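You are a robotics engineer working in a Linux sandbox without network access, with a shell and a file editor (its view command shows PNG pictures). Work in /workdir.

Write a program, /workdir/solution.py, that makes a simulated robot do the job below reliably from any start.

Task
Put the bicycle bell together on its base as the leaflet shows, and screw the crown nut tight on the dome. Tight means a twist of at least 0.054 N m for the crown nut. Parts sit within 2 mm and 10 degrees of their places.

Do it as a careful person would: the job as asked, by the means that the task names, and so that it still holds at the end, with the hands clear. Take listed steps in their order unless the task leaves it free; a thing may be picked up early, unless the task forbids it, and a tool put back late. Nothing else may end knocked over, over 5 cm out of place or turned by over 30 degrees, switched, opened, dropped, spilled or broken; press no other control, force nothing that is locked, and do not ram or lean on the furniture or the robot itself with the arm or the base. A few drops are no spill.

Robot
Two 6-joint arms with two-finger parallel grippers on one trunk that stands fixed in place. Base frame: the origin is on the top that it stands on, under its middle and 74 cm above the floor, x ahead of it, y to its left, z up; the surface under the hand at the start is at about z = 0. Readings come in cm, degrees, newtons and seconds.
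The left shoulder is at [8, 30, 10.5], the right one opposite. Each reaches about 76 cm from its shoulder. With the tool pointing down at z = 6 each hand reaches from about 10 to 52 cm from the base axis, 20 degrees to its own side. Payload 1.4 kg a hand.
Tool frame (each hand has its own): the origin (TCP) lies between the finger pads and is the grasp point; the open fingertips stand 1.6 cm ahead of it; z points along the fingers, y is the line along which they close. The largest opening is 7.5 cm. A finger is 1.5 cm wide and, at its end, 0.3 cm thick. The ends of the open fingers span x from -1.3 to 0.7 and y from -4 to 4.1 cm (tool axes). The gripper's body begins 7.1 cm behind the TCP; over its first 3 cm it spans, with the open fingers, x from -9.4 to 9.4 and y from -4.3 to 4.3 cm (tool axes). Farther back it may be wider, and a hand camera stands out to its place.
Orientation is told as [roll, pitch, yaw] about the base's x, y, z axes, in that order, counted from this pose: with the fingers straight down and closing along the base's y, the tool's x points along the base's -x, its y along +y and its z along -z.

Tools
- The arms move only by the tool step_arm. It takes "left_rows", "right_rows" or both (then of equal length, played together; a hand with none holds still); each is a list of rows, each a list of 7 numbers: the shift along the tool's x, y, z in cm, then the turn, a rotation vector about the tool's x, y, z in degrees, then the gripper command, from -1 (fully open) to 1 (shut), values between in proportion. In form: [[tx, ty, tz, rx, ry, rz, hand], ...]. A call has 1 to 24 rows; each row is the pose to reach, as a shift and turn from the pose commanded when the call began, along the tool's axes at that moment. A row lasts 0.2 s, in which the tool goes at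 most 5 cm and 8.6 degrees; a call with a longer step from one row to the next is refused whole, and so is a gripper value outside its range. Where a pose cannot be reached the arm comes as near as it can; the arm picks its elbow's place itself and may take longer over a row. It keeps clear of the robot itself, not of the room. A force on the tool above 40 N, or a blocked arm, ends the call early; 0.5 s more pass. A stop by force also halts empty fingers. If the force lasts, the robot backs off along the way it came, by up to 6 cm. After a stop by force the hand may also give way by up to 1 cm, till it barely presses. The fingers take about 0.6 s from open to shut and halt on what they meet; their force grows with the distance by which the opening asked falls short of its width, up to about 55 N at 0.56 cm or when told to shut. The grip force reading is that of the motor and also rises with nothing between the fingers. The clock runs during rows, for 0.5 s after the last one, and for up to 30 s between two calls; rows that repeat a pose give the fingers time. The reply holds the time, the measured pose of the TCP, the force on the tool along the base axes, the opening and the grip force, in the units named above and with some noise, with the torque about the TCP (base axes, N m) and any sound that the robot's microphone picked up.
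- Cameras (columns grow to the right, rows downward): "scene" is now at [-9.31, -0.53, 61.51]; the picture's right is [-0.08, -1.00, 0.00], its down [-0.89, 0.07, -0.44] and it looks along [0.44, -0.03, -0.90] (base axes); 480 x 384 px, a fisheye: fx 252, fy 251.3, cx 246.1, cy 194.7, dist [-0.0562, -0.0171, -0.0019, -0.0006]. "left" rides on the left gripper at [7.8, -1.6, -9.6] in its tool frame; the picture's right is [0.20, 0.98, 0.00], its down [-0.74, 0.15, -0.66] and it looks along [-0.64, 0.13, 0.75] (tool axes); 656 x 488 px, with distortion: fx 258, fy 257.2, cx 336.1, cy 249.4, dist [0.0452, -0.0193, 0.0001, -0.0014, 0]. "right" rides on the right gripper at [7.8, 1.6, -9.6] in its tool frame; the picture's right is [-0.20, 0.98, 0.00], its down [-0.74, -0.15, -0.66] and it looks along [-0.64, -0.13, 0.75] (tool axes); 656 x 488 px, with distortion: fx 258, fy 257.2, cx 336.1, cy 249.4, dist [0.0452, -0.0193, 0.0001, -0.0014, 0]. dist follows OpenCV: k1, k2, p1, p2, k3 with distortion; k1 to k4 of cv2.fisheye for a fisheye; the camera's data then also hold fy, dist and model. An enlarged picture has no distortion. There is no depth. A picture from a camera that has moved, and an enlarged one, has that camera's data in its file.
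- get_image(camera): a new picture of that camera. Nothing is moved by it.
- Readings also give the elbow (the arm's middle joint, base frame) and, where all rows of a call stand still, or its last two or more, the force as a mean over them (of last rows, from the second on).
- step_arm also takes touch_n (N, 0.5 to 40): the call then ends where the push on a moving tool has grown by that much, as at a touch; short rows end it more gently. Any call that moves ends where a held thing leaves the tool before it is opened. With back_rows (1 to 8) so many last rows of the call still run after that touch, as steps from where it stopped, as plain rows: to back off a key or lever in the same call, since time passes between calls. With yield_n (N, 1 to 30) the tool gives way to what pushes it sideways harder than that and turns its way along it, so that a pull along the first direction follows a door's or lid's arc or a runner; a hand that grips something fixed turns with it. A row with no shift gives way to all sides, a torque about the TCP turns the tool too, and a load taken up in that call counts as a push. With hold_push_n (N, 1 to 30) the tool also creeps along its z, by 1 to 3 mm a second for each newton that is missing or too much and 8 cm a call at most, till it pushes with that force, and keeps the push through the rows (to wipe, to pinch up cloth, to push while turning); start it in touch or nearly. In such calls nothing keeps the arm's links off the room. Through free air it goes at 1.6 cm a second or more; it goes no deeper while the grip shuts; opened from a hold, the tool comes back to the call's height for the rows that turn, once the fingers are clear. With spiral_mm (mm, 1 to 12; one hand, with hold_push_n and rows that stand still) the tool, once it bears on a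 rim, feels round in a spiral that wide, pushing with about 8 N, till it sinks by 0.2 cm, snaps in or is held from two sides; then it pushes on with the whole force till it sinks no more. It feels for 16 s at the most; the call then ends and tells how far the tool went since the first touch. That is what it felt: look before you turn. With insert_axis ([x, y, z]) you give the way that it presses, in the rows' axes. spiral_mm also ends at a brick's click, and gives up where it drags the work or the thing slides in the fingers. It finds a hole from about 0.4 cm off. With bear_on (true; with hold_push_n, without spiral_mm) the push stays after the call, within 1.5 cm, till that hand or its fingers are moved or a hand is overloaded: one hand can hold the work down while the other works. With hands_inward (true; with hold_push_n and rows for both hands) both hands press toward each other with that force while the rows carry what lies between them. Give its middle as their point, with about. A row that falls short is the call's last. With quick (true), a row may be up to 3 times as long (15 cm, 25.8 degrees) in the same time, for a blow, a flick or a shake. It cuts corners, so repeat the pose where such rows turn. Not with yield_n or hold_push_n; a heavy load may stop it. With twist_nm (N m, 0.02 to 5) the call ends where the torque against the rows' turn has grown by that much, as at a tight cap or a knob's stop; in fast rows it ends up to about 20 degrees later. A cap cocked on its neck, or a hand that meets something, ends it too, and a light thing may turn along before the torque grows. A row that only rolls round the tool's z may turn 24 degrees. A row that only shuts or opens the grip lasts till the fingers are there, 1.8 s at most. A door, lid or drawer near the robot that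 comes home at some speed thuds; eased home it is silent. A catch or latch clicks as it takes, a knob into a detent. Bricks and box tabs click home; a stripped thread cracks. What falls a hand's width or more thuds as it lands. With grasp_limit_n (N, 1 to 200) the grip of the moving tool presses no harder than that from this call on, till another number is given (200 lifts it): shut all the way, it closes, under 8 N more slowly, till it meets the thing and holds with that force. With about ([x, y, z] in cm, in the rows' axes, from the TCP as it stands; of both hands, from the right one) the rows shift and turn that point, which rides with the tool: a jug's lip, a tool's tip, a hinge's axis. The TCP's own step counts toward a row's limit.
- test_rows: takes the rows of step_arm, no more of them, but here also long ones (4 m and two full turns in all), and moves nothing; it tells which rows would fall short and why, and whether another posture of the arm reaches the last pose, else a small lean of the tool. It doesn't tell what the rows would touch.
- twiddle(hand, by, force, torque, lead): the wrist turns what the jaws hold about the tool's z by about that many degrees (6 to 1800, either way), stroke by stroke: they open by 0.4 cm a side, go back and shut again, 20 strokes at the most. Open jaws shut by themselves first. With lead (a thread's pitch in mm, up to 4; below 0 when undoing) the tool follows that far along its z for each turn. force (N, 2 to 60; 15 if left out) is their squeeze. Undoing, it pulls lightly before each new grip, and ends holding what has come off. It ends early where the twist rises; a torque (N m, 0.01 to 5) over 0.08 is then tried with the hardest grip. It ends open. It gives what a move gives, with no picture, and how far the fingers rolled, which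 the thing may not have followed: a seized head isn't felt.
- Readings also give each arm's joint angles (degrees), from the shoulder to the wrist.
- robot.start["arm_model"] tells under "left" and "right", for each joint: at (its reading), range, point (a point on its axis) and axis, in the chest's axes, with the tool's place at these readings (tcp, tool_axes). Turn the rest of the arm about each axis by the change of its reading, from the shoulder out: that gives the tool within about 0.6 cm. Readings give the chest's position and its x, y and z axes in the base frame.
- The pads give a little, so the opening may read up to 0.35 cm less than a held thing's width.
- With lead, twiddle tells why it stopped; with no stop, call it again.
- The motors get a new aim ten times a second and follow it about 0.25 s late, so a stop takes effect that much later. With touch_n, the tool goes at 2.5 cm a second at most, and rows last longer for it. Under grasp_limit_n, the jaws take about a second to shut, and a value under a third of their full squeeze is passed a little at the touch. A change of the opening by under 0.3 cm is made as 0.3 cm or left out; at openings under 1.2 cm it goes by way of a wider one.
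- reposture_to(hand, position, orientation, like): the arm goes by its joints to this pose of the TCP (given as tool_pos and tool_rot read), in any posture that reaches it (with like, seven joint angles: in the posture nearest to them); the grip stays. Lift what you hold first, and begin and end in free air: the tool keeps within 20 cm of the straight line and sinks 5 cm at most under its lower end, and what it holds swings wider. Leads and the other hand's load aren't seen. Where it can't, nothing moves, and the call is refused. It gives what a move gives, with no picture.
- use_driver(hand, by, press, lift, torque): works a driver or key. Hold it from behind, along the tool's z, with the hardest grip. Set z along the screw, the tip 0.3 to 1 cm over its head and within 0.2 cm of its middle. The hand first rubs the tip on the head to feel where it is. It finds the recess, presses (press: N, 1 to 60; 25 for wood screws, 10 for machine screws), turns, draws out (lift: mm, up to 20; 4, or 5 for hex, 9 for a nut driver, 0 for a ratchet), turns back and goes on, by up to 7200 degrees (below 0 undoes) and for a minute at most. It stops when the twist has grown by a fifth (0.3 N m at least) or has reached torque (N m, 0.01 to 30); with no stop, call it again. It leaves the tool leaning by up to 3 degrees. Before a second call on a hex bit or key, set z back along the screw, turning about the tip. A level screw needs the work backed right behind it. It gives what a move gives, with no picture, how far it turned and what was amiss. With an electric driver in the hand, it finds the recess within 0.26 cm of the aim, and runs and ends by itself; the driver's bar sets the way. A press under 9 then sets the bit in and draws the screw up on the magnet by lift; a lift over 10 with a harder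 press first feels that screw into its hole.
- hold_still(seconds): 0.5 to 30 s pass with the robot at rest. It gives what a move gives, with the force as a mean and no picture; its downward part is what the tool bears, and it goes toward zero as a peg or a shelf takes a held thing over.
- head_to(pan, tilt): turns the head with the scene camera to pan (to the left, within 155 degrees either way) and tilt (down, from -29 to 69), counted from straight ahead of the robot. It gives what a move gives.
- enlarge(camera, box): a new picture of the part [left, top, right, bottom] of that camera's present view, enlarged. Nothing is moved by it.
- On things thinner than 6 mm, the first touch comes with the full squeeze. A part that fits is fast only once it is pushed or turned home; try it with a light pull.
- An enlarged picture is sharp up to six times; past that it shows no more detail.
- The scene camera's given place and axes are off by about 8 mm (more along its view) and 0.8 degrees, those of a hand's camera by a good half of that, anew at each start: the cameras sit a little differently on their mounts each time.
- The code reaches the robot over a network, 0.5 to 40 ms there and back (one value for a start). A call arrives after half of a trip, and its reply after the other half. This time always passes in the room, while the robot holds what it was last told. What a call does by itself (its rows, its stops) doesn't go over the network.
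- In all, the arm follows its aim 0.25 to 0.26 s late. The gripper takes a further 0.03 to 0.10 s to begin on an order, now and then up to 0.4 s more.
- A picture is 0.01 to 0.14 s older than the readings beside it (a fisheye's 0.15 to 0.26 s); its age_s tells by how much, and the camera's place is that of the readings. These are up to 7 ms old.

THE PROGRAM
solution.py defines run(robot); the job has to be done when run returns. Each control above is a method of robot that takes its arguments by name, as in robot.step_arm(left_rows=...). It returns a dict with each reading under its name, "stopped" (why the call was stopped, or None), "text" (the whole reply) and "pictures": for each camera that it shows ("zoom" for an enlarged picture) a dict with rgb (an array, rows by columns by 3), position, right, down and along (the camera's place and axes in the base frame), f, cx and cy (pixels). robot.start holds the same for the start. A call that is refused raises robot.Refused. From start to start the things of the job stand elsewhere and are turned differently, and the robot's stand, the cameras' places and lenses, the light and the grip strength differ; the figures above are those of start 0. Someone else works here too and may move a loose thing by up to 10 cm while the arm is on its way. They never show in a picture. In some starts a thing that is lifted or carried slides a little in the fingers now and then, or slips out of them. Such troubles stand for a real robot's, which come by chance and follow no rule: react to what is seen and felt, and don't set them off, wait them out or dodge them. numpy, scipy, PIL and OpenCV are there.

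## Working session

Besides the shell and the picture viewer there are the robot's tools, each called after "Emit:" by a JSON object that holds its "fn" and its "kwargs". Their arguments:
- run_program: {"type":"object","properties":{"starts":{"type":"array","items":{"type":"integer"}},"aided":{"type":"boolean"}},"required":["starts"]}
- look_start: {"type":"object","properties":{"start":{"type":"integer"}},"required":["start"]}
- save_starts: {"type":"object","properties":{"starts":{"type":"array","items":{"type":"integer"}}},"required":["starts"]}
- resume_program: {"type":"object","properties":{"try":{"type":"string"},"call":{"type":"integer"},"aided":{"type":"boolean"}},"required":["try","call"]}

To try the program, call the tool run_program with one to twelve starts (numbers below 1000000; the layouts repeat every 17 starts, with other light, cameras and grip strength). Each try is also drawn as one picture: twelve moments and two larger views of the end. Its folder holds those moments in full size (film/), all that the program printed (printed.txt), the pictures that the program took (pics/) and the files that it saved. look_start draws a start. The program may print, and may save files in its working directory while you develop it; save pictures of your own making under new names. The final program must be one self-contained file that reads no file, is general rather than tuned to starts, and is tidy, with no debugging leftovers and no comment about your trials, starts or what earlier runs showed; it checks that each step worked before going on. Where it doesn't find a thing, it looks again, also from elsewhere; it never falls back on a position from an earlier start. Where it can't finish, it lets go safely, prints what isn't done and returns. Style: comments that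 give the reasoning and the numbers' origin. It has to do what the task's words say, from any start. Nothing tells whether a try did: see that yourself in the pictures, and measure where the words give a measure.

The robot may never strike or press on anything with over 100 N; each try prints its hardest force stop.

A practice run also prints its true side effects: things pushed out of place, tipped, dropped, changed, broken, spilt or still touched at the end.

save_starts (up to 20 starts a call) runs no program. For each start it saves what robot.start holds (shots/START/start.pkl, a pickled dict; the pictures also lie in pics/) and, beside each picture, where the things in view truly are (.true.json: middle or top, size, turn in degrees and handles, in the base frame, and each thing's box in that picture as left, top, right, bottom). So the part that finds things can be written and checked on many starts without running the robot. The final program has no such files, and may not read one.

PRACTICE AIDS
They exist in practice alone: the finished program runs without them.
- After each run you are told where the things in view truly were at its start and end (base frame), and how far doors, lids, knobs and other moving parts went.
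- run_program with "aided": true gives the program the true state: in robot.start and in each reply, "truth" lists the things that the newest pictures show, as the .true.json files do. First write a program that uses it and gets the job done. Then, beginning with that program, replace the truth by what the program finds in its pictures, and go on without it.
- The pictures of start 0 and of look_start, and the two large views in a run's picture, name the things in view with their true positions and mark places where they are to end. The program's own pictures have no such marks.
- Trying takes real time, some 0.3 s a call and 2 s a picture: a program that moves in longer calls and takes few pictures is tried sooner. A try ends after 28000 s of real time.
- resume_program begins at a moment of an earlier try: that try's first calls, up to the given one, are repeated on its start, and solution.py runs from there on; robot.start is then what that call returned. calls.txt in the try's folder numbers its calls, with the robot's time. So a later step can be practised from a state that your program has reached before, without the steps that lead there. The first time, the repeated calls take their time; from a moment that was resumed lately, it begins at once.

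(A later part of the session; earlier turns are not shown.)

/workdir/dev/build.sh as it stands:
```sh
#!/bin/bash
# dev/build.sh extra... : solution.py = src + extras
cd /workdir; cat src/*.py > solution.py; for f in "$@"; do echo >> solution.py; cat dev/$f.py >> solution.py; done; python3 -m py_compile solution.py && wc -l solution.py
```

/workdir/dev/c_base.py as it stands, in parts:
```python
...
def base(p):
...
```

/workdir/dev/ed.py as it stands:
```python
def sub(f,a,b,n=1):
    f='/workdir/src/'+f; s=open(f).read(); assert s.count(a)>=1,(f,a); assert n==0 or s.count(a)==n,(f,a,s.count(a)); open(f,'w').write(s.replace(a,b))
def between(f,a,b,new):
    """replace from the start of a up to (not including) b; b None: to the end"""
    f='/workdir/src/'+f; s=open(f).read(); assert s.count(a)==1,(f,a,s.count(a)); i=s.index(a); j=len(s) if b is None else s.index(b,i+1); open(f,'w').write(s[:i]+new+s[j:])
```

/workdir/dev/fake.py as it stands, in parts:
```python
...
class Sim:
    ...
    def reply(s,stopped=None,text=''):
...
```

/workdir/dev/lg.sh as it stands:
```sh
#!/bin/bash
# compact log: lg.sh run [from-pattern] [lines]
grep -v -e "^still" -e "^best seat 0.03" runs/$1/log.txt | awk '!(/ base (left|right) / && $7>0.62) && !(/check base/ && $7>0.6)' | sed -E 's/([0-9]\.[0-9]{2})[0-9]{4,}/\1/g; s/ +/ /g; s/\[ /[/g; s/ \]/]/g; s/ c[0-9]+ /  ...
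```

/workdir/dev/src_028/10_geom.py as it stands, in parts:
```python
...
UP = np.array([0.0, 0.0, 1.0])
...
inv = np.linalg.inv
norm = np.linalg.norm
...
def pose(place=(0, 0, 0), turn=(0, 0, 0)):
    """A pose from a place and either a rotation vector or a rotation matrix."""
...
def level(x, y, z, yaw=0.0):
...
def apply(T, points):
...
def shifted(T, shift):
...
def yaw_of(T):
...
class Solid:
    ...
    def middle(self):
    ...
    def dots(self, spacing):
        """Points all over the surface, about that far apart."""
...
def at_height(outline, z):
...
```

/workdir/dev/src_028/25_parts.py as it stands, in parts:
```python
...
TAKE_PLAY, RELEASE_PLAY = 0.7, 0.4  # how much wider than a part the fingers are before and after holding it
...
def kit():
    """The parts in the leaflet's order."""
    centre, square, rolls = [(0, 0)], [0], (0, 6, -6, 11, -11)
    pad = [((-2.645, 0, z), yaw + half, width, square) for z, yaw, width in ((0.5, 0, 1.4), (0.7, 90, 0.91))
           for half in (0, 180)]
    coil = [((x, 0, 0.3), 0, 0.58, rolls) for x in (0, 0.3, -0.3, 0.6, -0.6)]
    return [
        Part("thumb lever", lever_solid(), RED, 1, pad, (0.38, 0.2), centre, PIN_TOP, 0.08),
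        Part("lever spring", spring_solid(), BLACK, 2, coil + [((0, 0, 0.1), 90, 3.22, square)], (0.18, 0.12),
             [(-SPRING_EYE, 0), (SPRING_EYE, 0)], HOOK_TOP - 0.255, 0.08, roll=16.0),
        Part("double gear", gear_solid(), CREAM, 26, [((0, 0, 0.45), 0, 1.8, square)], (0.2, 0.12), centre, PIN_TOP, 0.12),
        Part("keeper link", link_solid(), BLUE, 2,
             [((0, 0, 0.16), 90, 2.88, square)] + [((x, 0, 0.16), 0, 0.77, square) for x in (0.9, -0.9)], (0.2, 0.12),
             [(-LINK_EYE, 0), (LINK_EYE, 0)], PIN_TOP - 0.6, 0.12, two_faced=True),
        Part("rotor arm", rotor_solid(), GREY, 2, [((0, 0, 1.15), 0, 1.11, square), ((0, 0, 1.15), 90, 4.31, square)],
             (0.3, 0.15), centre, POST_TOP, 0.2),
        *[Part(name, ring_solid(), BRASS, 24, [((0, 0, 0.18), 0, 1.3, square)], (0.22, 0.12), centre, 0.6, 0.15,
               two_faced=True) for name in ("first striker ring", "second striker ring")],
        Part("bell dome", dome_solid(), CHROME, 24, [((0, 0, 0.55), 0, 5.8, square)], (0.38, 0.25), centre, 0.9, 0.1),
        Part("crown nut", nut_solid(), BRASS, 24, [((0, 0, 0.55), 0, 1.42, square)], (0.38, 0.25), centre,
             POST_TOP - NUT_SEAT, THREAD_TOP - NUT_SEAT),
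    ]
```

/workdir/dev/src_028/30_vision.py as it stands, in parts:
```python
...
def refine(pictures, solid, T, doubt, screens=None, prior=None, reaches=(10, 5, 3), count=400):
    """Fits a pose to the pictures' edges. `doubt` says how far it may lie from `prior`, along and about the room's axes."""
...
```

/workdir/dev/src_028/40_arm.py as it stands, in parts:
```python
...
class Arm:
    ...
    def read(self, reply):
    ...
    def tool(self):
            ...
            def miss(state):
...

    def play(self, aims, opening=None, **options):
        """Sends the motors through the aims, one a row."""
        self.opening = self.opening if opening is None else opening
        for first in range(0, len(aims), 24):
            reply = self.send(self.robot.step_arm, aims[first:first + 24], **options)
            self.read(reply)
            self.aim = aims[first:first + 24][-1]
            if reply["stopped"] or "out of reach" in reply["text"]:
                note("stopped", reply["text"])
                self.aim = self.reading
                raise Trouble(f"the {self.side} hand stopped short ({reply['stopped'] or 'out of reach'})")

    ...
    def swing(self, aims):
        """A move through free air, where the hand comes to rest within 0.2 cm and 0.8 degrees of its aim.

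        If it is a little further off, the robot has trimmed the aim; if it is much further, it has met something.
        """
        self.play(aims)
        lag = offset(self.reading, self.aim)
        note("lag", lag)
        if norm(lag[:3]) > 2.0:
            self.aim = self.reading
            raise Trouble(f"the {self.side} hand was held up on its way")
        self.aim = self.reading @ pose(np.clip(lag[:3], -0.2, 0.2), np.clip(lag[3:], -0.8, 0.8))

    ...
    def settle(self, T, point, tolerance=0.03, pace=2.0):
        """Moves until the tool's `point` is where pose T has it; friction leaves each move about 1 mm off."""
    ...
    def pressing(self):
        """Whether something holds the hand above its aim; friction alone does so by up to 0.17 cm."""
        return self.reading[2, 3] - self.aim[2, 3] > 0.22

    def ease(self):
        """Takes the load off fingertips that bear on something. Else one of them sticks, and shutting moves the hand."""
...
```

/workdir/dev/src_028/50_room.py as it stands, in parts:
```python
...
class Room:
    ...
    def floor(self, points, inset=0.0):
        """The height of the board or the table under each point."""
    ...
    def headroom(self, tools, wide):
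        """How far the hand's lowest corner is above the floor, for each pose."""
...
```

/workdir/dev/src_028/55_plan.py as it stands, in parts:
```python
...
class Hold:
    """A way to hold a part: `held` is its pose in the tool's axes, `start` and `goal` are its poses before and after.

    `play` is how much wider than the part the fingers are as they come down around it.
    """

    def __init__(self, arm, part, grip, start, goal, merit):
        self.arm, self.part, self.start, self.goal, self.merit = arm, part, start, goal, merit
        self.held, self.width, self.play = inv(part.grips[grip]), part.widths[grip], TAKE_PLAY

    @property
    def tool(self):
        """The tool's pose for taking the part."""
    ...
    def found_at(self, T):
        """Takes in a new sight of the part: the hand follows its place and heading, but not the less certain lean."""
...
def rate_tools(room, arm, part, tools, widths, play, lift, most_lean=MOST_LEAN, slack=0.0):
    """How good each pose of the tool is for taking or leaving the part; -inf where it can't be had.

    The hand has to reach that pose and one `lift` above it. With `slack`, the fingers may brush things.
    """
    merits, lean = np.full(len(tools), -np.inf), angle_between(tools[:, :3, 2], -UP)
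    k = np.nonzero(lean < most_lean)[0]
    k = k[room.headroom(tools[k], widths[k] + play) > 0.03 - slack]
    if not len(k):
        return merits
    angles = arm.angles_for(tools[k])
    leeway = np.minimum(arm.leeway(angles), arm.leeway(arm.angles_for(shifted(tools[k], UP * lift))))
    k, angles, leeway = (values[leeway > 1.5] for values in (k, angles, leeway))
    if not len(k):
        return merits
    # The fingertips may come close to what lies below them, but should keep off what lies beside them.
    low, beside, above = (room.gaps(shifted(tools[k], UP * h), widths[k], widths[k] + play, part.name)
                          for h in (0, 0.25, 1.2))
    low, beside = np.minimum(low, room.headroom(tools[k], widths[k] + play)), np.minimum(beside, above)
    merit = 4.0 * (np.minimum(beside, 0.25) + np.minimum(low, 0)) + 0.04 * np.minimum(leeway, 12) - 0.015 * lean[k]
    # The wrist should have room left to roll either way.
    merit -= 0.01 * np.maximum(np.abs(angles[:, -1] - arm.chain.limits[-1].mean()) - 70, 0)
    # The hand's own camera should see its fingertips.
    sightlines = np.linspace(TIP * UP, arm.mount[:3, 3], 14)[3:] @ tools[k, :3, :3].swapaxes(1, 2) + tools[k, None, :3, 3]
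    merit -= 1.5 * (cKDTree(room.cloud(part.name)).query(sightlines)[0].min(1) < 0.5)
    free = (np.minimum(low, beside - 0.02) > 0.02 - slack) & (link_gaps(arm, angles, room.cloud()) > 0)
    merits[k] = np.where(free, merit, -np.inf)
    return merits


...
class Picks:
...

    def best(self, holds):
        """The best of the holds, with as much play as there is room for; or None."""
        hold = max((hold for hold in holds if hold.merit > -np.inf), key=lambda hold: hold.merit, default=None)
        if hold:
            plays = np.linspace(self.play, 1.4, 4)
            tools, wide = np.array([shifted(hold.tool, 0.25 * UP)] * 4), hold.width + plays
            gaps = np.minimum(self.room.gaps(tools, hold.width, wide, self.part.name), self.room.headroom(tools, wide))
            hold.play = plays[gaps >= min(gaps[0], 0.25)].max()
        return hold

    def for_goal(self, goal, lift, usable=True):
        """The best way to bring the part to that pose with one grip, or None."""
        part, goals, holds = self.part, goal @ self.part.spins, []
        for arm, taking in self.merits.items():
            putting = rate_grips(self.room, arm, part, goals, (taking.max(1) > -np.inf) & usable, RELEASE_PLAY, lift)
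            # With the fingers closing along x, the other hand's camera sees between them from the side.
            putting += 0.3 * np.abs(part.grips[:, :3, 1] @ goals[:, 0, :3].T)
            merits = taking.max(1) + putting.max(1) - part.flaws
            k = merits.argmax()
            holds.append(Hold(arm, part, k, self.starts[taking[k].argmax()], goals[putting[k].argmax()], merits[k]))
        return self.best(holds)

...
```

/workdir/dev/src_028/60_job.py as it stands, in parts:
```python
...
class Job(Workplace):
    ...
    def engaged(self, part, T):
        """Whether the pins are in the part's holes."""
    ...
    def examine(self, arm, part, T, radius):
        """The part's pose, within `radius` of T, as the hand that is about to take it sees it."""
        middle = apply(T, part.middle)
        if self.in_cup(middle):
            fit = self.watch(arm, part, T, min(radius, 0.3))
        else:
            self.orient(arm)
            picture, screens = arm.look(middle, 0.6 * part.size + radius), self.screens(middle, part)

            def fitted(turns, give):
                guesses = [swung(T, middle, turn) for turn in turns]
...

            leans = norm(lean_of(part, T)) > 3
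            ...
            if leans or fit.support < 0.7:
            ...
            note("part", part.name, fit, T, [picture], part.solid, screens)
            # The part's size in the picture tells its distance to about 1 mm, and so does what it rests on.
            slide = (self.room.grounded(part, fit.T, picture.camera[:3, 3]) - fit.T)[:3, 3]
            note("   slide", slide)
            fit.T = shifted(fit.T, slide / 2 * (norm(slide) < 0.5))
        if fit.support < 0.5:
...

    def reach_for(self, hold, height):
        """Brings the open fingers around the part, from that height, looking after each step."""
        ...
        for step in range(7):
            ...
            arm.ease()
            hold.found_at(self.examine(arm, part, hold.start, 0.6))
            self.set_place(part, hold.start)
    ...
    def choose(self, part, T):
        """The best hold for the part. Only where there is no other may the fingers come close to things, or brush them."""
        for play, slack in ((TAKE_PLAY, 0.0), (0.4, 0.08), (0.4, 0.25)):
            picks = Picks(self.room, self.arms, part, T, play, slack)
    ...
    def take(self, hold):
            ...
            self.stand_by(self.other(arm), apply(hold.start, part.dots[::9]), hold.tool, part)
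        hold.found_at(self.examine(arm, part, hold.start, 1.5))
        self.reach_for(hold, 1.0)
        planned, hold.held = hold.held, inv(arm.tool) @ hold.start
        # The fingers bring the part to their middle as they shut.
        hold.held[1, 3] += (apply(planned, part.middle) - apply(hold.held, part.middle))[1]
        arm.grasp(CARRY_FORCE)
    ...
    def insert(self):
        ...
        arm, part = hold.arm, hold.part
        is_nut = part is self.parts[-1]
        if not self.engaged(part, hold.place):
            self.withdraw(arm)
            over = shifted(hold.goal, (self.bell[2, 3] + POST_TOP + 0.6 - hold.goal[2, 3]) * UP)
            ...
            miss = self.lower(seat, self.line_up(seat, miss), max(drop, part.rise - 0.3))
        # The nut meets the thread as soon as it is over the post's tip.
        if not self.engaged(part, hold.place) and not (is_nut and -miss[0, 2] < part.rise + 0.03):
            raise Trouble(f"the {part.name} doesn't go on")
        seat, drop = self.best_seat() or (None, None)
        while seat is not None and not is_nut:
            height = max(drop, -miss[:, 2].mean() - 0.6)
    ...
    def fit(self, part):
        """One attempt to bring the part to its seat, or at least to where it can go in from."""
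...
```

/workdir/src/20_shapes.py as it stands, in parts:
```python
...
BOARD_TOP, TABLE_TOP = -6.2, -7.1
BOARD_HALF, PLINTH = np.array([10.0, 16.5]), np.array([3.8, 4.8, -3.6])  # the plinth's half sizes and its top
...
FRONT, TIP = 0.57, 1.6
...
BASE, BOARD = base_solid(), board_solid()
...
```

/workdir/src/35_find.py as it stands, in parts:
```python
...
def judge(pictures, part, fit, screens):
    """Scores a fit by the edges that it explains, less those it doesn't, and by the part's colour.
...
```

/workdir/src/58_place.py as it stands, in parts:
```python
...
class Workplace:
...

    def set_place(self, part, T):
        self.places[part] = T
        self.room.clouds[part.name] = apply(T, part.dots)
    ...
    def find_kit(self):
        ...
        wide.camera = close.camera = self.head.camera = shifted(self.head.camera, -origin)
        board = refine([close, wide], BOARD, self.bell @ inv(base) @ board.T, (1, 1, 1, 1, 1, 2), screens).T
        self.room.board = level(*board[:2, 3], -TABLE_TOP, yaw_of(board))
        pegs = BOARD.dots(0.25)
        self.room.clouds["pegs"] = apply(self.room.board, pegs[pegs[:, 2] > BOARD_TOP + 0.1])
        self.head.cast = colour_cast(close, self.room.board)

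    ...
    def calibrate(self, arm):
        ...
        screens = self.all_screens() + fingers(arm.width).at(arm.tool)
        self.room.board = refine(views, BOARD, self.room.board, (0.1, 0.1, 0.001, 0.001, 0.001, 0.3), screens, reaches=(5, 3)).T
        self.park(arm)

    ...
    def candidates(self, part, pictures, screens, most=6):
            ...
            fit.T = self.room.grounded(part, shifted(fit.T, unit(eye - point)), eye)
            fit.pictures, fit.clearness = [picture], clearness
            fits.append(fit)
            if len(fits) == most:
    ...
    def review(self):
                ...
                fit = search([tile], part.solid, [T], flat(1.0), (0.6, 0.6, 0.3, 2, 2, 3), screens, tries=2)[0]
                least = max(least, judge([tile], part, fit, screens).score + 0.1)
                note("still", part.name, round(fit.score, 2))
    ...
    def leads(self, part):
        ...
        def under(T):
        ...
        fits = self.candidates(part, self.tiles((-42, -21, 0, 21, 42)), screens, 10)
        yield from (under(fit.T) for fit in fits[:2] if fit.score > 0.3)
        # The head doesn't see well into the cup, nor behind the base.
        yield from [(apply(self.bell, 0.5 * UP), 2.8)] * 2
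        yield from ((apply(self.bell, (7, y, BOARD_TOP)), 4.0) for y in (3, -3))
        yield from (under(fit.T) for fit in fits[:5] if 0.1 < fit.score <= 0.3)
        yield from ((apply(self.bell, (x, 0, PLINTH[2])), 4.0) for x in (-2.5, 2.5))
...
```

```bash
cd /workdir; cat > /tmp/e1.py <<'EOF'
exec(open('/workdir/dev/ed.py').read())
# candidates: fold clearness into the score
sub('58_place.py',"""            fit.pictures, fit.clearness = [picture], clearness
""","""            # From the head, edges tell little about the smallest parts; their patches have a clearness of 0.2 and more.
            fit.score = fit.score * np.clip(clearness / 0.2, 0, 1) ** 2 + 0.5 * clearness
            fit.pictures = [picture]
""")
sub('58_place.py',"least = max(least, judge([tile], part, fit, screens).score + 0.1)","least = max(least, judge([tile], part, fit, screens).score + 0.25)")
sub('58_place.py',"""        yield from (under(fit.T) for fit in fits[:2] if fit.score > 0.3)
        # The head doesn't see well into the cup, nor behind the base.
""","""        likely = sum(fit.score > 0.3 for fit in fits[:3])
        yield from (under(fit.T) for fit in fits[:likely])
        # The head doesn't see well into the cup, nor behind the base.
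""")
sub('58_place.py',"yield from (under(fit.T) for fit in fits[:5] if 0.1 < fit.score <= 0.3)","yield from (under(fit.T) for fit in fits[likely:6] if fit.score > 0.15)")
# board edge cloud
sub('58_place.py',"""    def set_place(self, part, T):
""","""    def set_board(self, T):
        self.room.board = level(*T[:2, 3], -TABLE_TOP, yaw_of(T))
        pegs, corners = BOARD.dots(0.25), BOARD_HALF * [(1, 1), (-1, 1), (-1, -1), (1, -1)]
        rim = np.concatenate([np.linspace(a, b, 200) for a, b in zip(corners, np.roll(corners, 1, 0))])
        self.room.clouds["board"] = apply(self.room.board, np.r_[pegs[pegs[:, 2] > BOARD_TOP + 0.1], at_height(rim, BOARD_TOP)])

    def set_place(self, part, T):
""")
sub('58_place.py',"""        board = refine([close, wide], BOARD, self.bell @ inv(base) @ board.T, (1, 1, 1, 1, 1, 2), screens).T
        self.room.board = level(*board[:2, 3], -TABLE_TOP, yaw_of(board))
        pegs = BOARD.dots(0.25)
        self.room.clouds["pegs"] = apply(self.room.board, pegs[pegs[:, 2] > BOARD_TOP + 0.1])
""","""        self.set_board(refine([close, wide], BOARD, self.bell @ inv(base) @ board.T, (1, 1, 1, 1, 1, 2), screens).T)
""")
sub('58_place.py',"""        self.room.board = refine(views, BOARD, self.room.board, (0.1, 0.1, 0.001, 0.001, 0.001, 0.3), screens, reaches=(5, 3)).T
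""","""        self.set_board(refine(views, BOARD, self.room.board, (0.1, 0.1, 0.001, 0.001, 0.001, 0.3), screens, reaches=(5, 3)).T)
""")
# nut acceptance
sub('60_job.py',"""        # The nut meets the thread as soon as it is over the post's tip.
        if not self.engaged(part, hold.place) and not (is_nut and -miss[0, 2] < part.rise + 0.03):
""","""        if not self.engaged(part, hold.place):
""")
sub('60_job.py',"""        is_nut = part is self.parts[-1]
""","")
sub('60_job.py',"while seat is not None and not is_nut:","while seat is not None and part is not self.parts[-1]:")
# grips
sub('25_parts.py',"for x in (0, 0.3, -0.3, 0.6, -0.6)]","for x in (0, 0.3, -0.3, 0.6, -0.6, 0.9, -0.9)]")
sub('25_parts.py',"""             [((0, 0, 0.16), 90, 2.88, square)] + [((x, 0, 0.16), 0, 0.77, square) for x in (0.9, -0.9)], (0.2, 0.12),
""","""             [((0, y, 0.16), 90, 2.88, square) for y in (0, 0.22, -0.22)]
             + [((x, 0, 0.16), 0, 0.77, square) for x in (0.9, -0.9)], (0.2, 0.12),
""")
sub('55_plan.py',"""    merit = 4.0 * (np.minimum(beside, 0.25) + np.minimum(low, 0)) + 0.04 * np.minimum(leeway, 12) - 0.015 * lean[k]
""","""    merit = 4.0 * (np.minimum(beside, 0.25) + np.minimum(low, 0)) + 1.5 * np.minimum(low, 0.2)
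    merit += 0.04 * np.minimum(leeway, 12) - 0.015 * lean[k]
""")
# asymmetric opening
sub('55_plan.py',"""    `play` is how much wider than the part the fingers are as they come down around it.
""","""    `play` is how much wider than the part the fingers are as they come down around it, and `aside` is how
    far their middle then lies beside the part's.
""")
sub('55_plan.py',"self.held, self.width, self.play = inv(part.grips[grip]), part.widths[grip], TAKE_PLAY","self.held, self.width, self.play, self.aside = inv(part.grips[grip]), part.widths[grip], TAKE_PLAY, 0.0")
between('55_plan.py','''    def best(self, holds):''','''    def for_goal''','''    def best(self, holds):
        """The best of the holds, with as much play as there is room for; or None."""
        hold = max((hold for hold in holds if hold.merit > -np.inf), key=lambda hold: hold.merit, default=None)
        if hold:
            extras, room = np.linspace(0, (1.4 - self.play) / 2, 7), []
            for side in (1, -1):
                tools = np.array([shifted(hold.tool, 0.25 * UP) @ pose((0, side * extra / 2, 0)) for extra in extras])
                wide = hold.width + self.play + extras
                gaps = np.minimum(self.room.gaps(tools, hold.width, wide, self.part.name), self.room.headroom(tools, wide))
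                room.append(extras[gaps >= min(gaps[0] - 0.01, 0.25)].max())
            # One finger may open further than the other only as far as both need; it then pushes the part to their middle.
            room = np.minimum(room, max(min(room), (TAKE_PLAY - self.play) / 2))
            hold.play, hold.aside = self.play + room.sum(), (room[0] - room[1]) / 2
            hold.held[1, 3] -= hold.aside
        return hold

''')
sub('60_job.py',"hold.held[1, 3] += (apply(planned, part.middle) - apply(hold.held, part.middle))[1]","hold.held[1, 3] += (apply(planned, part.middle) - apply(hold.held, part.middle))[1] + hold.aside")
sub('60_job.py',"for play, slack in ((TAKE_PLAY, 0.0), (0.4, 0.08), (0.4, 0.25)):","for play, slack in ((TAKE_PLAY, 0.0), (0.4, 0.0), (0.16, 0.04), (0.16, 0.25)):")
# examine / reach_for
sub('60_job.py',"""            # The part's size in the picture tells its distance to about 1 mm, and so does what it rests on.
""","""            # What the part rests on tells its distance to about 1 mm; its size in a clear picture tells it better.
""")
sub('60_job.py',"fit.T = shifted(fit.T, slide / 2 * (norm(slide) < 0.5))","fit.T = shifted(fit.T, slide * np.interp(fit.support, (0.6, 0.75), (0.5, 0.2)) * (norm(slide) < 0.5))")
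between('60_job.py','''    def reach_for(self, hold, height):''','''            hold.found_at(self.examine(arm, part, hold.start, 0.6))''','''    def reach_for(self, hold, height, above=0.0):
        """Brings the open fingers around the part, from that height, looking after each step.

        With `above`, the fingertips are lined up so far over their place, and then feel for the floor.
        """
        arm, part = hold.arm, hold.part
        for step in range(7):
            goal, tolerance = shifted(hold.tool, (height + above) * UP), 0.04 + 0.1 * height
            arm.settle(goal, TIP * UP, tolerance)
            blocked = arm.pressing and (apply(arm.tool, TIP * UP) - apply(goal, TIP * UP))[2] > tolerance
            arm.ease()
''')
sub('60_job.py',"""        hold.found_at(self.examine(arm, part, hold.start, 1.5))
        self.reach_for(hold, 1.0)
""","""        to_floor = self.room.headroom(hold.tool[None], hold.width + hold.play)[0] < 0.1
        hold.found_at(self.examine(arm, part, hold.start, 1.5))
        self.reach_for(hold, 1.0, 0.15 * to_floor)
""")
sub('40_arm.py','''        """Whether something holds the hand above its aim; friction alone does so by up to 0.17 cm."""
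        return self.reading[2, 3] - self.aim[2, 3] > 0.22
''','''        """Whether something holds the hand above its aim; friction alone does so by up to about 0.2 cm."""
        return self.reading[2, 3] - self.aim[2, 3] > 0.22 and self.force[2] > 2.5
''')
sub('40_arm.py','''    def play(self, aims, opening=None, **options):
        """Sends the motors through the aims, one a row."""''','''    def play(self, aims, opening=None, exact=True, **options):
        """Sends the motors through the aims, one a row. Unless `exact`, the robot may trim those that it can't reach."""''')
sub('40_arm.py','''if reply["stopped"] or "out of reach" in reply["text"]:''','''if reply["stopped"] or exact and "out of reach" in reply["text"]:''')
sub('40_arm.py','''        self.play(aims)
        lag''','''        self.play(aims, exact=False)
        lag''')
EOF
python3 /tmp/e1.py; grep -n "7\.2\|6\.3\|5\.5" dev/fake.py dev/env.py; grep -h "touch" runs/02[678]*/log.txt | cut -c1-200 | head -30
```

```text
dev/fake.py:32:        b=TR['bell base']['centre']; s.W=level(b[0],b[1],7.2); s.room=Room(); s.room.board=s.room.bell=s.W; L=TR['bell leaflet']; s.L=level(*L['centre'][:2],0,L['yaw']+90)@level(-9.65,0,0)
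dev/fake.py:35:            if s.T[k] is None: s.T[k]=s.W@level(7,1,-6.3,30); print('made up',p.name)
dev/env.py:32:    b=TR['bell base']['centre']; return pics,TR,level(b[0],b[1],7.2)
dev/env.py:36:    return [W@level(6.5,13.5,-5.5),tp('lever spring',.3),W@level(-1,13.5,-5.7),W@level(-1,8.5,-5.5),tp('rotor arm',.95),W@level(-6.2,-8.5,-5.5),W@level(-6.2,-13.5,-5.5),tp('bell dome',1.07),tp('crown nut',.5)]
   touch [-0.13 -0.1  -0.02] [-0.24 -0.11  0.46] [-0.4  2.5 13.6]
   touch [-0.02 -0.04 -0.01] [-0.07  0.01  0.4 ] [ 2.1  0.8 10.9]
   touch [-0.07  0.09 -0.11] [-0.01 -0.04  0.43] [0.9 3.  8.7]
   touch [ 0.   -0.03  0.  ] [-0.1  -0.18  0.56] [ 2.7 -3.4  9.9]
   touch [-0.02  0.09  0.  ] [-0.48 -0.07  0.45] [ 0.6 -1.7 12.7]
```

```bash
cd /workdir; cat dev/fake.py; cat dev/x3.py; cat dev/lc.sh; cat dev/env.py
```

```text
# a crude stand-in for the simulator, to shake out logic and planning faults
exec(open('/workdir/dev/env.py').read())
def render(items,cam,f,c,size,rng):
    w,h=size; V=inv(cam); zb=np.full(w*h,0.,np.float32); ids=np.full(w*h,-1); tri=np.concatenate([t for t,_ in items]); col=np.concatenate([np.broadcast_to(k,(len(t),3)) for t,k in items])
    n=unit(np.cross(tri[:,1]-tri[:,0],tri[:,2]-tri[:,0])); col=col*(.55+.5*np.clip(n@unit(np.array([-.4,.3,.85])),-.3,1))[:,None]
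    t=apply(V,tri); keep=((np.cross(t[:,1],t[:,2])*t[:,0]).sum(1)<-1e-9)&(t[...,2].min(1)>1); t,col=t[keep],col[keep]
    p=(t[...,:2]/t[...,2:]*f+c); lo=np.maximum(np.ceil(p.min(1)),0).astype(int); hi=np.minimum(np.floor(p.max(1)),(w-1,h-1)).astype(int); ok=(hi>=lo).all(1); t,col,p,lo,hi=[a[ok] for a in(t,col,p,lo,hi)]
    # scanlines
    rows=hi[:,1]-lo[:,1]+1; k=np.repeat(np.arange(len(t)),rows); y=lo[k,1]+np.arange(len(k))-np.repeat(np.cumsum(rows)-rows,rows)
    a=p[k]; b=np.roll(a,-1,1); dy=b[...,1]-a[...,1]; s=(y[:,None]-a[...,1])/np.where(np.abs(dy)<1e-9,1e-9,dy); x=a[...,0]+s*(b[...,0]-a[...,0]); v=(s>=0)&(s<=1)
    x0=np.maximum(np.ceil(np.where(v,x,1e9).min(1)),0); x1=np.minimum(np.floor(np.where(v,x,-1e9).max(1)),w-1); m=x1>=x0; k,y,x0,x1=k[m],y[m],x0[m].astype(int),x1[m].astype(int)
    cnt=x1-x0+1; j=np.repeat(np.arange(len(k)),cnt); X=x0[j]+np.arange(len(j))-np.repeat(np.cumsum(cnt)-cnt,cnt); K=k[j]; Y=y[j]
    N=np.cross(t[:,1]-t[:,0],t[:,2]-t[:,0]); N/=(N*t[:,0]).sum(1)[:,None]; iz=(N[K,0]*(X-c[0])/f+N[K,1]*(Y-c[1])/f+N[K,2]).astype(np.float32); I=Y*w+X
    np.maximum.at(zb,I,iz); m=iz>=zb[I]; ids[I[m]]=K[m]
    im=np.r_[col,[[105,80,62]]][ids].reshape(h,w,3).astype(np.float32)
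    return np.clip(cv2.GaussianBlur(im,(0,0),.9)+rng.normal(0,2,(h,w,1)),0,255).astype(np.uint8)
COL=[(190,45,35),(35,33,30),(235,225,200),(60,90,170),(62,64,68),(215,170,50),(215,170,50),(175,185,200),(200,150,40)]
def marks(solid):
    e=solid.ends[(solid.normals[:,0]==solid.normals[:,1]).all(1)]; nz=solid.normals[(solid.normals[:,0]==solid.normals[:,1]).all(1)][:,0,2]; out=[]
    for k in range(0,len(e),24):
        r=e[k:k+24]+UP*nz[k]*.004; t=np.concatenate([np.broadcast_to(r[:,0].mean(0),(24,1,3)),r],1); out.append(t if nz[k]>0 else t[:,::-1])
    return np.concatenate(out) if out else np.zeros((0,3,3))
class Sim:
    class Refused(Exception): pass
    def __init__(s,st,seed=0,slips=(),backlash=0.,moves=()):
        s.start=pickle.load(open(f'/workdir/shots/{st}/start.pkl','rb')); s.rng=np.random.default_rng(seed); s.parts=kit(); s.calls=0; s.slips=dict(slips); s.moves=dict(moves); s.backlash=backlash
        TR={}
        for d in SURVEY:
            if int(d.split('start')[1])%17==st: TR.update(pickle.load(open(d+'/survey.pkl','rb'))[1])
        for c in('scene','left','right'):
            for x in json.load(open(f'/workdir/shots/{st}/pics/000_{c}.true.json'))['things']: TR.setdefault(x['name'],x)
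        b=TR['bell base']['centre']; s.W=level(b[0],b[1],7.2); s.room=Room(); s.room.board=s.room.bell=s.W; L=TR['bell leaflet']; s.L=level(*L['centre'][:2],0,L['yaw']+90)@level(-9.65,0,0)
        s.T=true_poses(TR,s.W)
        for k,p in enumerate(s.parts):
            if s.T[k] is None: s.T[k]=s.W@level(7,1,-6.3,30); print('made up',p.name)
            if k in(1,4,7,8):
                if k==8 and st==13: s.T[k]=pose((43.5,8.2,.69),(0,90,0))
                s.T[k]=s.fall(p,s.T[k])
        s.A={}; s.held={}; s.marks=[marks(p.solid) for p in s.parts]; s.seated=set(); s.roll=0; s.worst={}
        for side in('left','right'):
            a=Arm(s,side); a.state=s.rng.normal(0,1,24)*a.SPREAD*.6*np.r_[np.ones(6),np.zeros(18)]; a.link=a.angles.copy(); a.mount=a.mount@pose(s.rng.normal(0,.2,3),s.rng.normal(0,.3,3)); s.A[side]=a
        s.herr=pose(s.rng.normal(0,.5,3),s.rng.normal(0,.45,3)); s.head=s.start['pictures']['scene']; s.log=print
        s.static={'base':apply(s.W,BASE.dots(.15)),'leaflet':apply(s.L,LEAFLET.dots(1.)),'mast':MAST.dots(1.)}
    def fall(s,p,T):
        c=apply(T,p.middle); T=swung(T,c,lean_of(p,T)); cm=apply(T,p.dots.mean(0))
        turns=np.array([(*t,0) for l in range(1,37,2) for t in circle(l,n=36)]+[(0,0,0)]); d=(apply(T,p.dots[::2])-cm)@Rotation.from_rotvec(-turns,degrees=True).as_matrix()
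        hs=(s.room.bearer(d+cm)-d[...,2]).max(1); k=hs.argmin(); return shifted(swung(T,cm,turns[k]),UP*(hs[k]-cm[2]))
    def tool(s,side): a=s.A[side]; return a.poses_at(a.link)[0]
    def reply(s,stopped=None,text=''):
        r=dict(stopped=stopped,text=text); s.calls+=1
        for side,a in s.A.items():
            r[side+'_tool_pos']=a.reading[:3,3].round(2); r[side+'_tool_rot']=Rotation.from_matrix(a.reading[:3,:3]@FINGERS_DOWN).as_euler('xyz',degrees=True).round(1)
            r[side+'_joint angles']=np.insert(a.angles,2,0).round(1); r[side+'_gripper_width']=a.width; r[side+'_ft_force']=np.zeros(3); r[side+'_ft_torque']=np.array([0,0,.15 if s.held.get(side,(0,))[0]==8 and 8 in s.seated else .02])
        for k in [k for k,(n,d) in s.moves.items() if s.calls>=n]:
            s.T[k]=s.fall(s.parts[k],shifted(s.T[k],s.moves.pop(k)[1])); s.log('SIM moved',k)
        return r
    def seat(s,k):
        J=type('J',(),dict(parts=s.parts,bell=s.W,places=dict(zip(s.parts,s.T))))(); return Job.seat_of(J,s.parts[k])
    def step_arm(s,left_rows=None,right_rows=None,**o):
        side='left' if left_rows else 'right'; rows=np.array(left_rows or right_rows); a=s.A[side]; base=a.aim; prev=base; assert len(rows)<=24
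        for r in rows:
            T=base@pose(r[:3],r[3:6]); d=offset(prev,T); prev=T
            if norm(d[:3])>5 or norm(d[3:])>8.6: raise s.Refused(f'step too long {d}')
        text=''
        for r in rows:
            T=base@pose(r[:3],r[3:6]); ang=a.chain.inverse(T,a.angles[None])[0]
            if a.chain.leeway(ang)<0: text='out of reach'; s.log('SIM out of reach',ang); break
            a.aim=T; a.angles=ang+s.rng.normal(0,.02,6); a.reading=a.chain.forward(a.angles)[0][0]; gap=np.r_[s.backlash,0,0,0,0,0]/2; a.link=np.clip(a.link,a.angles-gap,a.angles+gap)
            tool=s.tool(side); want=(1-r[6])*3.75
            if side in s.held:
                k,H=s.held[side]
                if not(k==8 and s.engaged8()): s.T[k]=tool@H
                if want>a.width+.1: del s.held[side]; s.release(k)
                elif k in s.slips and s.T[k][2,3]>6 and s.slips[k]:
                    how=s.slips[k].pop(0); p=s.parts[k]; del s.held[side]; a.width=0.; a.aim=a.reading
                    while True:
                        spot=apply(s.W,(s.rng.uniform(-14,8),s.rng.uniform(-20,20),-6))
                        if norm(spot-s.W[:3,3]+UP*6)>8 and all(norm(spot[:2]-X[:2,3])>5 for X in s.T): break
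                    s.T[k]=s.fall(p,shifted(p.lying(p.rests[how%len(p.rests)],[s.rng.uniform(0,360)])[0],spot)) if how>=0 else s.W@level(0,0,.62)@level(.3,1.2,0,40)
                    s.log('SIM slip',p.name,s.T[k][:3,3],tilt_of(s.T[k])); return s.reply('slipped','the thing left the hand')
            if side not in s.held:
                if want<a.width:
                    for k,p in enumerate(s.parts):
                        d=apply(inv(tool)@s.T[k],p.dots); m=(d[:,2]<TIP)&(d[:,0]<FRONT)&(d[:,0]>np.interp(d[:,2],FINGER[:,0],FINGER[:,1]))&(np.abs(d[:,1])<a.width/2+.05)&(d[:,2]>-3)
                        if m.sum()>2 and want<np.ptp(d[m,1]) and (k==8 or 8 not in s.seated) and (k==8 or not s.engaged8()):
                            y=(d[m,1].max()+d[m,1].min())/2; H=shifted(inv(tool)@s.T[k],(0,-y,0)); s.held[side]=(k,H); want=np.ptp(d[m,1])-.08
                            if k!=8: s.seated.discard(k)
                            break
                a.width=want
            things=dict(s.static,**{p.name:apply(T,p.dots[::2]) for k,(p,T) in enumerate(zip(s.parts,s.T)) if s.held.get(side,(-1,))[0]!=k}); o_=s.A['left' if side=='right' else 'right']
            things['other']=apply(s.tool(o_.side),BODYDOTS)
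            for n,d in things.items():
                d=d[norm(d-tool[:3,3],axis=1)<23]; g=hand_gap(apply(inv(tool),d),a.width,a.width).min(initial=9)
                if g<-.08 and g<s.worst.get((side,n,s.calls//8),0): s.worst[side,n,s.calls//8]=g
            g=s.room.headroom(tool[None],a.width)[0]
            if g<-.05: s.worst[side,'floor',s.calls//8]=g
        return s.reply(None,text)
    def test_rows(s,left_rows=None,right_rows=None):
        side='left' if left_rows else 'right'; rows=np.array(left_rows or right_rows); a=s.A[side]; assert len(rows)<=24
        ang=[a.angles]
        for r in rows: ang.append(a.chain.inverse(a.aim@pose(r[:3],r[3:6]),np.nan_to_num(ang[-1])[None])[0])
        ang=np.array(ang[1:]); bad=np.nonzero(a.chain.leeway(ang)<0)[0]
        return dict(text=f'rows {bad} would fall short: joint {ang[max(bad[0]-1,0)].round()} {ang[bad[0]].round()} {ang[-1].round()}' if len(bad) else 'all fine')
    def engaged8(s): d=offset(s.seat(8),s.T[8]); return norm(d[:2])<.15 and d[2]<.45
    def release(s,k):
        p=s.parts[k]; S=p.like(min([s.seat(j) for j in ((5,6) if k in(5,6) else (k,))],key=lambda X:norm(X[:3,3]-s.T[k][:3,3])),s.T[k]); m=apply(S,p.holes)-apply(s.T[k],p.holes)
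        if k==8 and s.engaged8(): return
        if norm(m[:,:2],axis=1).max()<.12 and -m[:,2].min()<p.rise: s.T[k]=S@level(0,0,0,yaw_of(inv(S)@s.T[k])*(len(p.holes)==1)); s.seated.add(k); s.log('SIM seated',p.name,m.round(2).tolist(),'call',s.calls)
        else:
            h=apply(s.T[k],p.dots)[:,2].min(); t=tilt_of(s.T[k]); s.T[k]=s.fall(p,s.T[k] if norm(m[0,:2])>6 else shifted(s.T[k],(-9,0,0))); s.log('SIM released',p.name,f'from {h-apply(s.T[k],p.dots)[:,2].min():.1f} tilt {t:.0f} -> {tilt_of(s.T[k]):.0f}')
    def twiddle(s,hand,by,**o):
        a=s.A[hand]; s.held.pop(hand,None); d=offset(s.seat(8),s.T[8]); z=max(0,d[2]-.14); s.T[8]=shifted(s.seat(8),UP*z); a.width=2.2; a.aim=a.reading
        if z==0: s.seated.add(8)
        return s.reply('twist' if z==0 else None,'fingers rolled: 720')
    def hold_still(s,seconds): return s.reply()
    def head_to(s,pan,tilt):
        R=rotmat((0,0,pan))@rotmat((0,tilt,0))@np.array([[0,0,1],[-1,0,0],[0,-1,0.]]); s.head=dict(s.head,position=np.array([-8.5,0,61.8]),right=R[:,0],down=R[:,1],along=R[:,2]); return s.reply()
    def get_image(s,camera): return dict(s.reply(),pictures={camera:s.head})
    def enlarge(s,camera,box):
        L=s.head if camera=='scene' else s.start['pictures'][camera]; cam=camera_pose(L)@s.herr if camera=='scene' else s.tool(camera)@s.A[camera].mount
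        K=np.array([[L['f'],0,L['cx']],[0,L['fy'],L['cy']],[0,0,1.]]); l,t,r,b=box; pts=np.array([[[l,(t+b)/2],[r,(t+b)/2],[(l+r)/2,t],[(l+r)/2,b]]],float)
        u=(cv2.fisheye.undistortPoints if camera=='scene' else cv2.undistortPoints)(pts,K,L['dist']).reshape(-1,2); size=(480,480) if camera=='scene' else (656,489)
        f=size[0]/(u[1,0]-u[0,0]); c=np.array(size)/2-f*np.array([u[:2,0].mean(),u[2:,1].mean()])
        bt=BASE.triangles; plinth=(bt[...,2].max(1)<-.5)&((bt[...,2].max(1)<-3.5)|((np.abs(np.abs(bt[...,1])-3.6).max(1)<.61)))
        items=[(apply(s.W,bt[plinth]),(55,80,115)),(apply(s.W,bt[~plinth]),(200,205,210)),(apply(s.W,BOARD.triangles[:24]),(190,150,103)),(apply(s.W,BOARD.triangles[24:]),(130,95,60)),(apply(s.L,LEAFLET.triangles),(240,220,190))]
        for p,T,k,m in zip(s.parts,s.T,COL,s.marks): items+=[(apply(T,p.solid.triangles),k),(apply(T,m),(15,12,10) if k[0]>70 else (120,120,120))]
        for side,a in s.A.items():
            items.append((apply(s.tool(side),fingers(a.width).triangles),(48,45,45)))
            if camera!=side: items.append((a.solid(a.link).triangles[len(fingers(1).triangles):],(60,58,58)))
        return dict(s.reply(),pictures={'zoom':dict(rgb=render(items,cam,f,c,size,s.rng),f=f,cx=c[0],cy=c[1])})
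BODYDOTS=(block(*BODY[0])+block(*BODY[1])+fingers(7.5)).dots(1.5)
if __name__=='__main__':
    import ast; st=int(sys.argv[1]); kw=ast.literal_eval(sys.argv[2]) if len(sys.argv)>2 else {}
    d=f'/workdir/fk/{st}{kw.pop("tag","")}'; os.system(f'rm -rf {d}; mkdir -p {d}'); os.chdir(d); exec(open('/workdir/dev/x3.py').read())
    ribs_show=lambda *a:1.
    S=Sim(st,**kw); S.log=lambda *a:(log(*a),print(*a) if 'seated' not in a[0] else 0); t0=time.time(); run(S)
    print(st,'seated',sorted(S.seated),'calls',S.calls,'time',round(time.time()-t0),'touch',[(k,round(float(v),2)) for k,v in S.worst.items()])
import pickle,time
np.set_printoptions(precision=2,suppress=True,linewidth=200)
LOGF=open('log.txt','w'); NN=[0]; SIGHTS=open('sights.pkl','wb'); TRAIL=[]
def log(*a): print(*a,file=LOGF,flush=True)
def bgr(pic,gamma=.7): return np.clip((pic.rgb/255)**gamma*255,0,255).astype(np.uint8)[:,:,::-1].copy()
def rpy_of(T): return Rotation.from_matrix(T[:3,:3]@FINGERS_DOWN).as_euler('xyz',degrees=True).round(0)
_read=Arm.read
def _read2(self,reply):
    _read(self,reply); TRAIL.append((self.side,self.angles.copy(),reply.get('time_s',0)))
    if 'sound' in reply['text']: log('SOUND',[l for l in reply['text'].split('\n') if 'sound' in l])
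Arm.read=_read2
def note(*w):
    if len(w)>2 and isinstance(w[2],Fit):
        f=w[2]; NN[0]+=1; log(f'#{NN[0]} t{TRAIL[-1][2]:.0f} c{time.process_time():.0f}',w[0],w[1],f'sup {f.support:.2f} n {f.count}',offset(w[3],f.T))
        if len(w)>7:
            a=w[7]; pickle.dump((a.side,a.angles,a.tool,f.T,w[3],f.covariance,f.support,TRAIL[:]),SIGHTS); SIGHTS.flush(); del TRAIL[:-1]
        if len(w)>4 and (w[0]!='base' or f.support<.6) and not (w[0]=='watch' and f.support>.7 and NN[0]%4):
            for k,pic in enumerate(w[4]):
                im=bgr(pic); P=visible_edges(pic,w[5],f.T,w[6],250)[2]
                for u in np.round(pic.pixels(apply(f.T,P))).astype(int): im[u[1],u[0]]=(0,255,0)
                cv2.imwrite(f'n{NN[0]:03d}_{k}.jpg',im,[1,90])
            pickle.dump(([(p.camera,p.f,p.centre,p.cast) for p in w[4]],w[1],f.T,w[3]),open(f'n{NN[0]:03d}.pkl','wb'))
    elif w[0]=='PLAN':
        h=w[2]; log('PLAN',w[1],h.arm.side,f'm{h.merit:.2f} sl{w[3]} pl{h.play:.1f}',h.start[:3,3],f't{tilt_of(h.start):.0f}',rpy_of(h.start@inv(h.held)),'TURN' if h.goal is None else rpy_of(h.goal@inv(h.held)),apply(inv(h.held),(0.06,0,TIP)))
    elif w[0]=='stopped': log('stopped',[l for l in w[1].split('\n') if not l.startswith(('left_','right_','chest','head'))])
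    elif w[0]=='oracle':
        if 'fall short' in w[1]: log('oracle',w[1].replace('\n','; ')[:400])
    elif w[0]=='lag':
        if norm(w[1][:3])>.4 or norm(w[1][3:])>1.5: log(*w)
    elif w[0]=='ribs': pass
    else: log(*w)
def truth(robot,name): return ([t for t in robot.start['truth'] if t['name']==name]+[None])[0]
#!/bin/bash
# more compact: no base lines, no repeated stops
W=${W:-165} dev/lg.sh $1 "$2" 2000 | grep -v -e "^#.* base \(left\|right\) sup 0.[6-9]" -e "scan bell dome" -e "^EARLIER" | awk '!(/^stopped/ && p ~ /^stopped/){print} {p=$0}' | head -${3:-80}
import sys,glob,pickle,json,time,os; sys.path.insert(0,'/workdir')
from mont import mont
for f in sorted(glob.glob('/workdir/src/*.py')): exec(compile(open(f).read(),f,'exec'))
exec(open('/workdir/dev/tools.py').read()); exec(open('/workdir/dev/calib2.py').read())
np.set_printoptions(precision=3,suppress=True,linewidth=170)
def P_(n,camera=None):
    p=load(n)
    if 'dist' in p and p.get('model')!='fisheye':
        K=np.array([[p['f'],0,p['cx']],[0,p['fy'],p['cy']],[0,0,1.]]); p['rgb']=cv2.undistort(p['rgb'],K,np.array(p['dist'],float))
    return Picture(p,camera_pose(p) if camera is None else camera)
class Fake:
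    def __init__(s,st): s.start=pickle.load(open(f'/workdir/shots/{st}/start.pkl','rb'))
_small={}
def noted(run,n):
    """pictures of note n of a run, with the cameras as the program had them"""
    cams,name,T,T0=pickle.load(open(f'{run}/n{n:03d}.pkl','rb'))[:4]
    if run not in _small:
        fs=sorted(glob.glob(run+'/pics/*_zoom.png')); _small[run]=(fs,np.array([cv2.resize((cv2.imread(f)/255.)**.7,(40,30),interpolation=cv2.INTER_AREA).ravel() if cv2.imread(f) is not None else 0 for f in fs]))
    fs,S=_small[run]; out=[]
    for k,c in enumerate(cams):
        im=cv2.resize(cv2.imread(f'{run}/n{n:03d}_{k}.jpg')/255.,(40,30),interpolation=cv2.INTER_AREA).ravel()
        out.append(P_(fs[np.abs(S-im).sum(1).argmin()],c[0]))
    return out,T,T0
SURVEY=sorted(glob.glob('/workdir/runs/019_start*'))
def survey(d):
    out,TR=pickle.load(open(d+'/survey.pkl','rb')); pics=[]
    for n,(kind,data,cam) in enumerate(out):
        data=dict(data,rgb=cv2.imread(f'{d}/s{n:02d}.png')[:,:,::-1]); p=Picture(data,cam); p.kind=kind; p.data=data; pics.append(p)
    st=int(d.split('start')[1])%17
    for c in('scene','left','right'):
        for x in json.load(open(f'/workdir/shots/{st}/pics/000_{c}.true.json'))['things']: TR.setdefault(x['name'],x)
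    b=TR['bell base']['centre']; return pics,TR,level(b[0],b[1],7.2)
def true_poses(TR,W):
    def tp(n,z):
        x=TR.get(n); return None if x is None else level(x['centre'][0],x['centre'][1],x['centre'][2]-z,x['yaw'])
    return [W@level(6.5,13.5,-5.5),tp('lever spring',.3),W@level(-1,13.5,-5.7),W@level(-1,8.5,-5.5),tp('rotor arm',.95),W@level(-6.2,-8.5,-5.5),W@level(-6.2,-13.5,-5.5),tp('bell dome',1.07),tp('crown nut',.5)]
```

```bash
cd /workdir; cat > /tmp/e2.py <<'EOF'
exec(open('/workdir/dev/ed.py').read())
between('55_plan.py','''            extras, room = np.linspace''','''            hold.held[1, 3] -= hold.aside''','''            extras, spare = np.linspace(0, (1.4 - self.play) / 2, 7), []
            for side in (1, -1):
                tools = np.array([shifted(hold.tool, 0.25 * UP) @ pose((0, side * extra / 2, 0)) for extra in extras])
                wide = hold.width + self.play + extras
                gaps = np.minimum(self.room.gaps(tools, hold.width, wide, self.part.name), self.room.headroom(tools, wide))
                spare.append(extras[gaps >= min(gaps[0] - 0.01, 0.25)].max())
            # The fingers come down evenly, but where one is short of room the other keeps its usual play.
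            spare = np.minimum(spare, max(min(spare), (TAKE_PLAY - self.play) / 2))
            hold.play, hold.aside = self.play + spare.sum(), (spare[0] - spare[1]) / 2
''')
EOF
python3 /tmp/e2.py
sed -i 's/level(b\[0\],b\[1\],7\.2)/level(b[0],b[1],7.1)/; s/level(7,1,-6\.3,30)/level(7,1,-6.2,30)/' dev/fake.py dev/env.py
sed -i 's/,-5\.5)/,-5.4)/g; s/,-5\.7)/,-5.6)/g' dev/env.py
sed -i "s/pl{h.play:.1f}'/pl{h.play:.2f} as{h.aside:.2f}'/" dev/x3.py
(OMP_NUM_THREADS=1 python3 dev/fake.py 9 "{'seed':1}" > /tmp/f9.txt 2>&1 &) ; OMP_NUM_THREADS=1 python3 dev/fake.py 10 "{'seed':1}" > /tmp/f10.txt 2>&1; sleep 20; cat /tmp/f9.txt /tmp/f10.txt; grep -h "PLAN" fk/9/log.txt fk/10/log.txt
```

```text
SIM released lever spring from 0.5 tilt 0 -> 11
The crown nut is tight: the wrist felt 0.13 N m.
The bell is put together.
9 seated [0, 1, 2, 3, 4, 5, 6, 7, 8] calls 593 time 224 touch [(('left', 'floor', 15), -0.3)]
SIM released lever spring from 0.3 tilt 0 -> 11
The crown nut is tight: the wrist felt 0.13 N m.
The bell is put together.
10 seated [0, 1, 2, 3, 4, 5, 6, 7, 8] calls 595 time 236 touch []
PLAN thumb lever right m3.47 sl0.0 pl1.40 as0.00 [35.39  6.61  1.71] t0 [ 0. -5. 90.] [ 0. -5. 90.] [-2.65  0.03  0.32]
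PLAN lever spring left m-0.39 sl0.0 pl0.55 as-0.07 [39.74  7.78  0.01] t7 [ 4.  5. 73.] TURN [ 0.89 -0.05  0.17]
PLAN lever spring left m2.56 sl0.0 pl1.40 as0.00 [27.87 16.2   0.04] t11 [ 0. -0.  0.] [-11.   0.   9.] [ 0.   -0.02  0.18]
PLAN double gear right m3.64 sl0.0 pl1.40 as0.00 [27.9   6.65  1.53] t0 [-0. -0. -0.] [ 0.  0. 97.] [0.   0.   0.25]
PLAN keeper link right m3.48 sl0.0 pl1.40 as0.00 [27.88  1.63  1.7 ] t0 [-0. -0. 90.] [ 0.  0. 49.] [0.   0.   0.04]
PLAN rotor arm right m3.35 sl0.0 pl1.05 as0.00 [ 21.56 -10.06   0.93] t0 [  0.  -5. 116.] [ 0. -5. 90.] [0.01 0.   1.  ]
PLAN first striker ring right m3.75 sl0.0 pl1.05 as0.00 [ 22.63 -20.34   1.68] t0 [-0. -0. 11.] [ 0.  0. 90.] [ 0.    0.   -0.04]
PLAN second striker ring right m3.79 sl0.0 pl1.40 as0.00 [ 22.63 -15.38   1.74] t0 [  0.   0. 116.] [ 0.  0. 90.] [ 0.    0.   -0.04]
PLAN bell dome right m3.82 sl0.0 pl1.28 as0.00 [ 30.03 -17.69   0.93] t0 [-0.  0. 12.] [  0.   0. 120.] [0.   0.   0.17]
PLAN crown nut right m3.73 sl0.0 pl1.40 as0.00 [ 37.08 -29.71   0.03] t0 [ 0.  0. 17.] [  0.   0. 105.] [0.   0.   0.17]
PLAN thumb lever right m3.47 sl0.0 pl1.40 as0.00 [35.39  6.62  1.71] t0 [ 0. -5. 90.] [-0. -5. 90.] [-2.65  0.03  0.32]
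PLAN lever spring right m-0.18 sl0.04 pl0.53 as0.08 [ 39.54 -17.48   0.48] t21 [  3. -16. -29.] TURN [0.39 0.12 0.17]
PLAN lever spring left m1.96 sl0.0 pl1.40 as0.00 [27.9  15.9   0.01] t10 [ 1.  0. -0.] [  11.    0. -171.] [0.   0.02 0.18]
PLAN double gear right m3.64 sl0.0 pl1.40 as0.00 [27.89  6.65  1.53] t0 [-0. -0. -0.] [ 0.  0. 97.] [0.   0.   0.25]
PLAN keeper link right m3.47 sl0.0 pl1.40 as0.00 [27.89  1.63  1.71] t0 [ 0. -0. 90.] [ 0.  0. 49.] [0.   0.   0.04]
PLAN rotor arm right m3.48 sl0.0 pl1.40 as0.00 [15.5   4.66  0.  ] t0 [ -0.  -0. 157.] [ 0.  0. 90.] [0.   0.   0.85]
PLAN first striker ring right m3.74 sl0.0 pl0.93 as0.00 [ 22.64 -15.34   1.68] t0 [-0. -0. 10.] [ 0.  0. 90.] [ 0.    0.   -0.04]
PLAN second striker ring right m3.79 sl0.0 pl0.93 as0.00 [ 22.64 -20.33   1.67] t0 [-0. -0. 10.] [ 0.  0. 90.] [ 0.    0.   -0.04]
PLAN bell dome right m3.81 sl0.0 pl1.40 as0.00 [ 32.6  -29.69   0.02] t0 [-0.  0. 21.] [  0.   0. 120.] [0.   0.   0.17]
PLAN crown nut right m3.70 sl0.0 pl1.40 as0.00 [35.58 -9.11  0.91] t0 [-0. -0. 31.] [  0.   0. 105.] [0.   0.   0.17]
```

```bash
cd /workdir; dev/build.sh x3; cp -r src dev/src_029
```

```text
2504 solution.py
```

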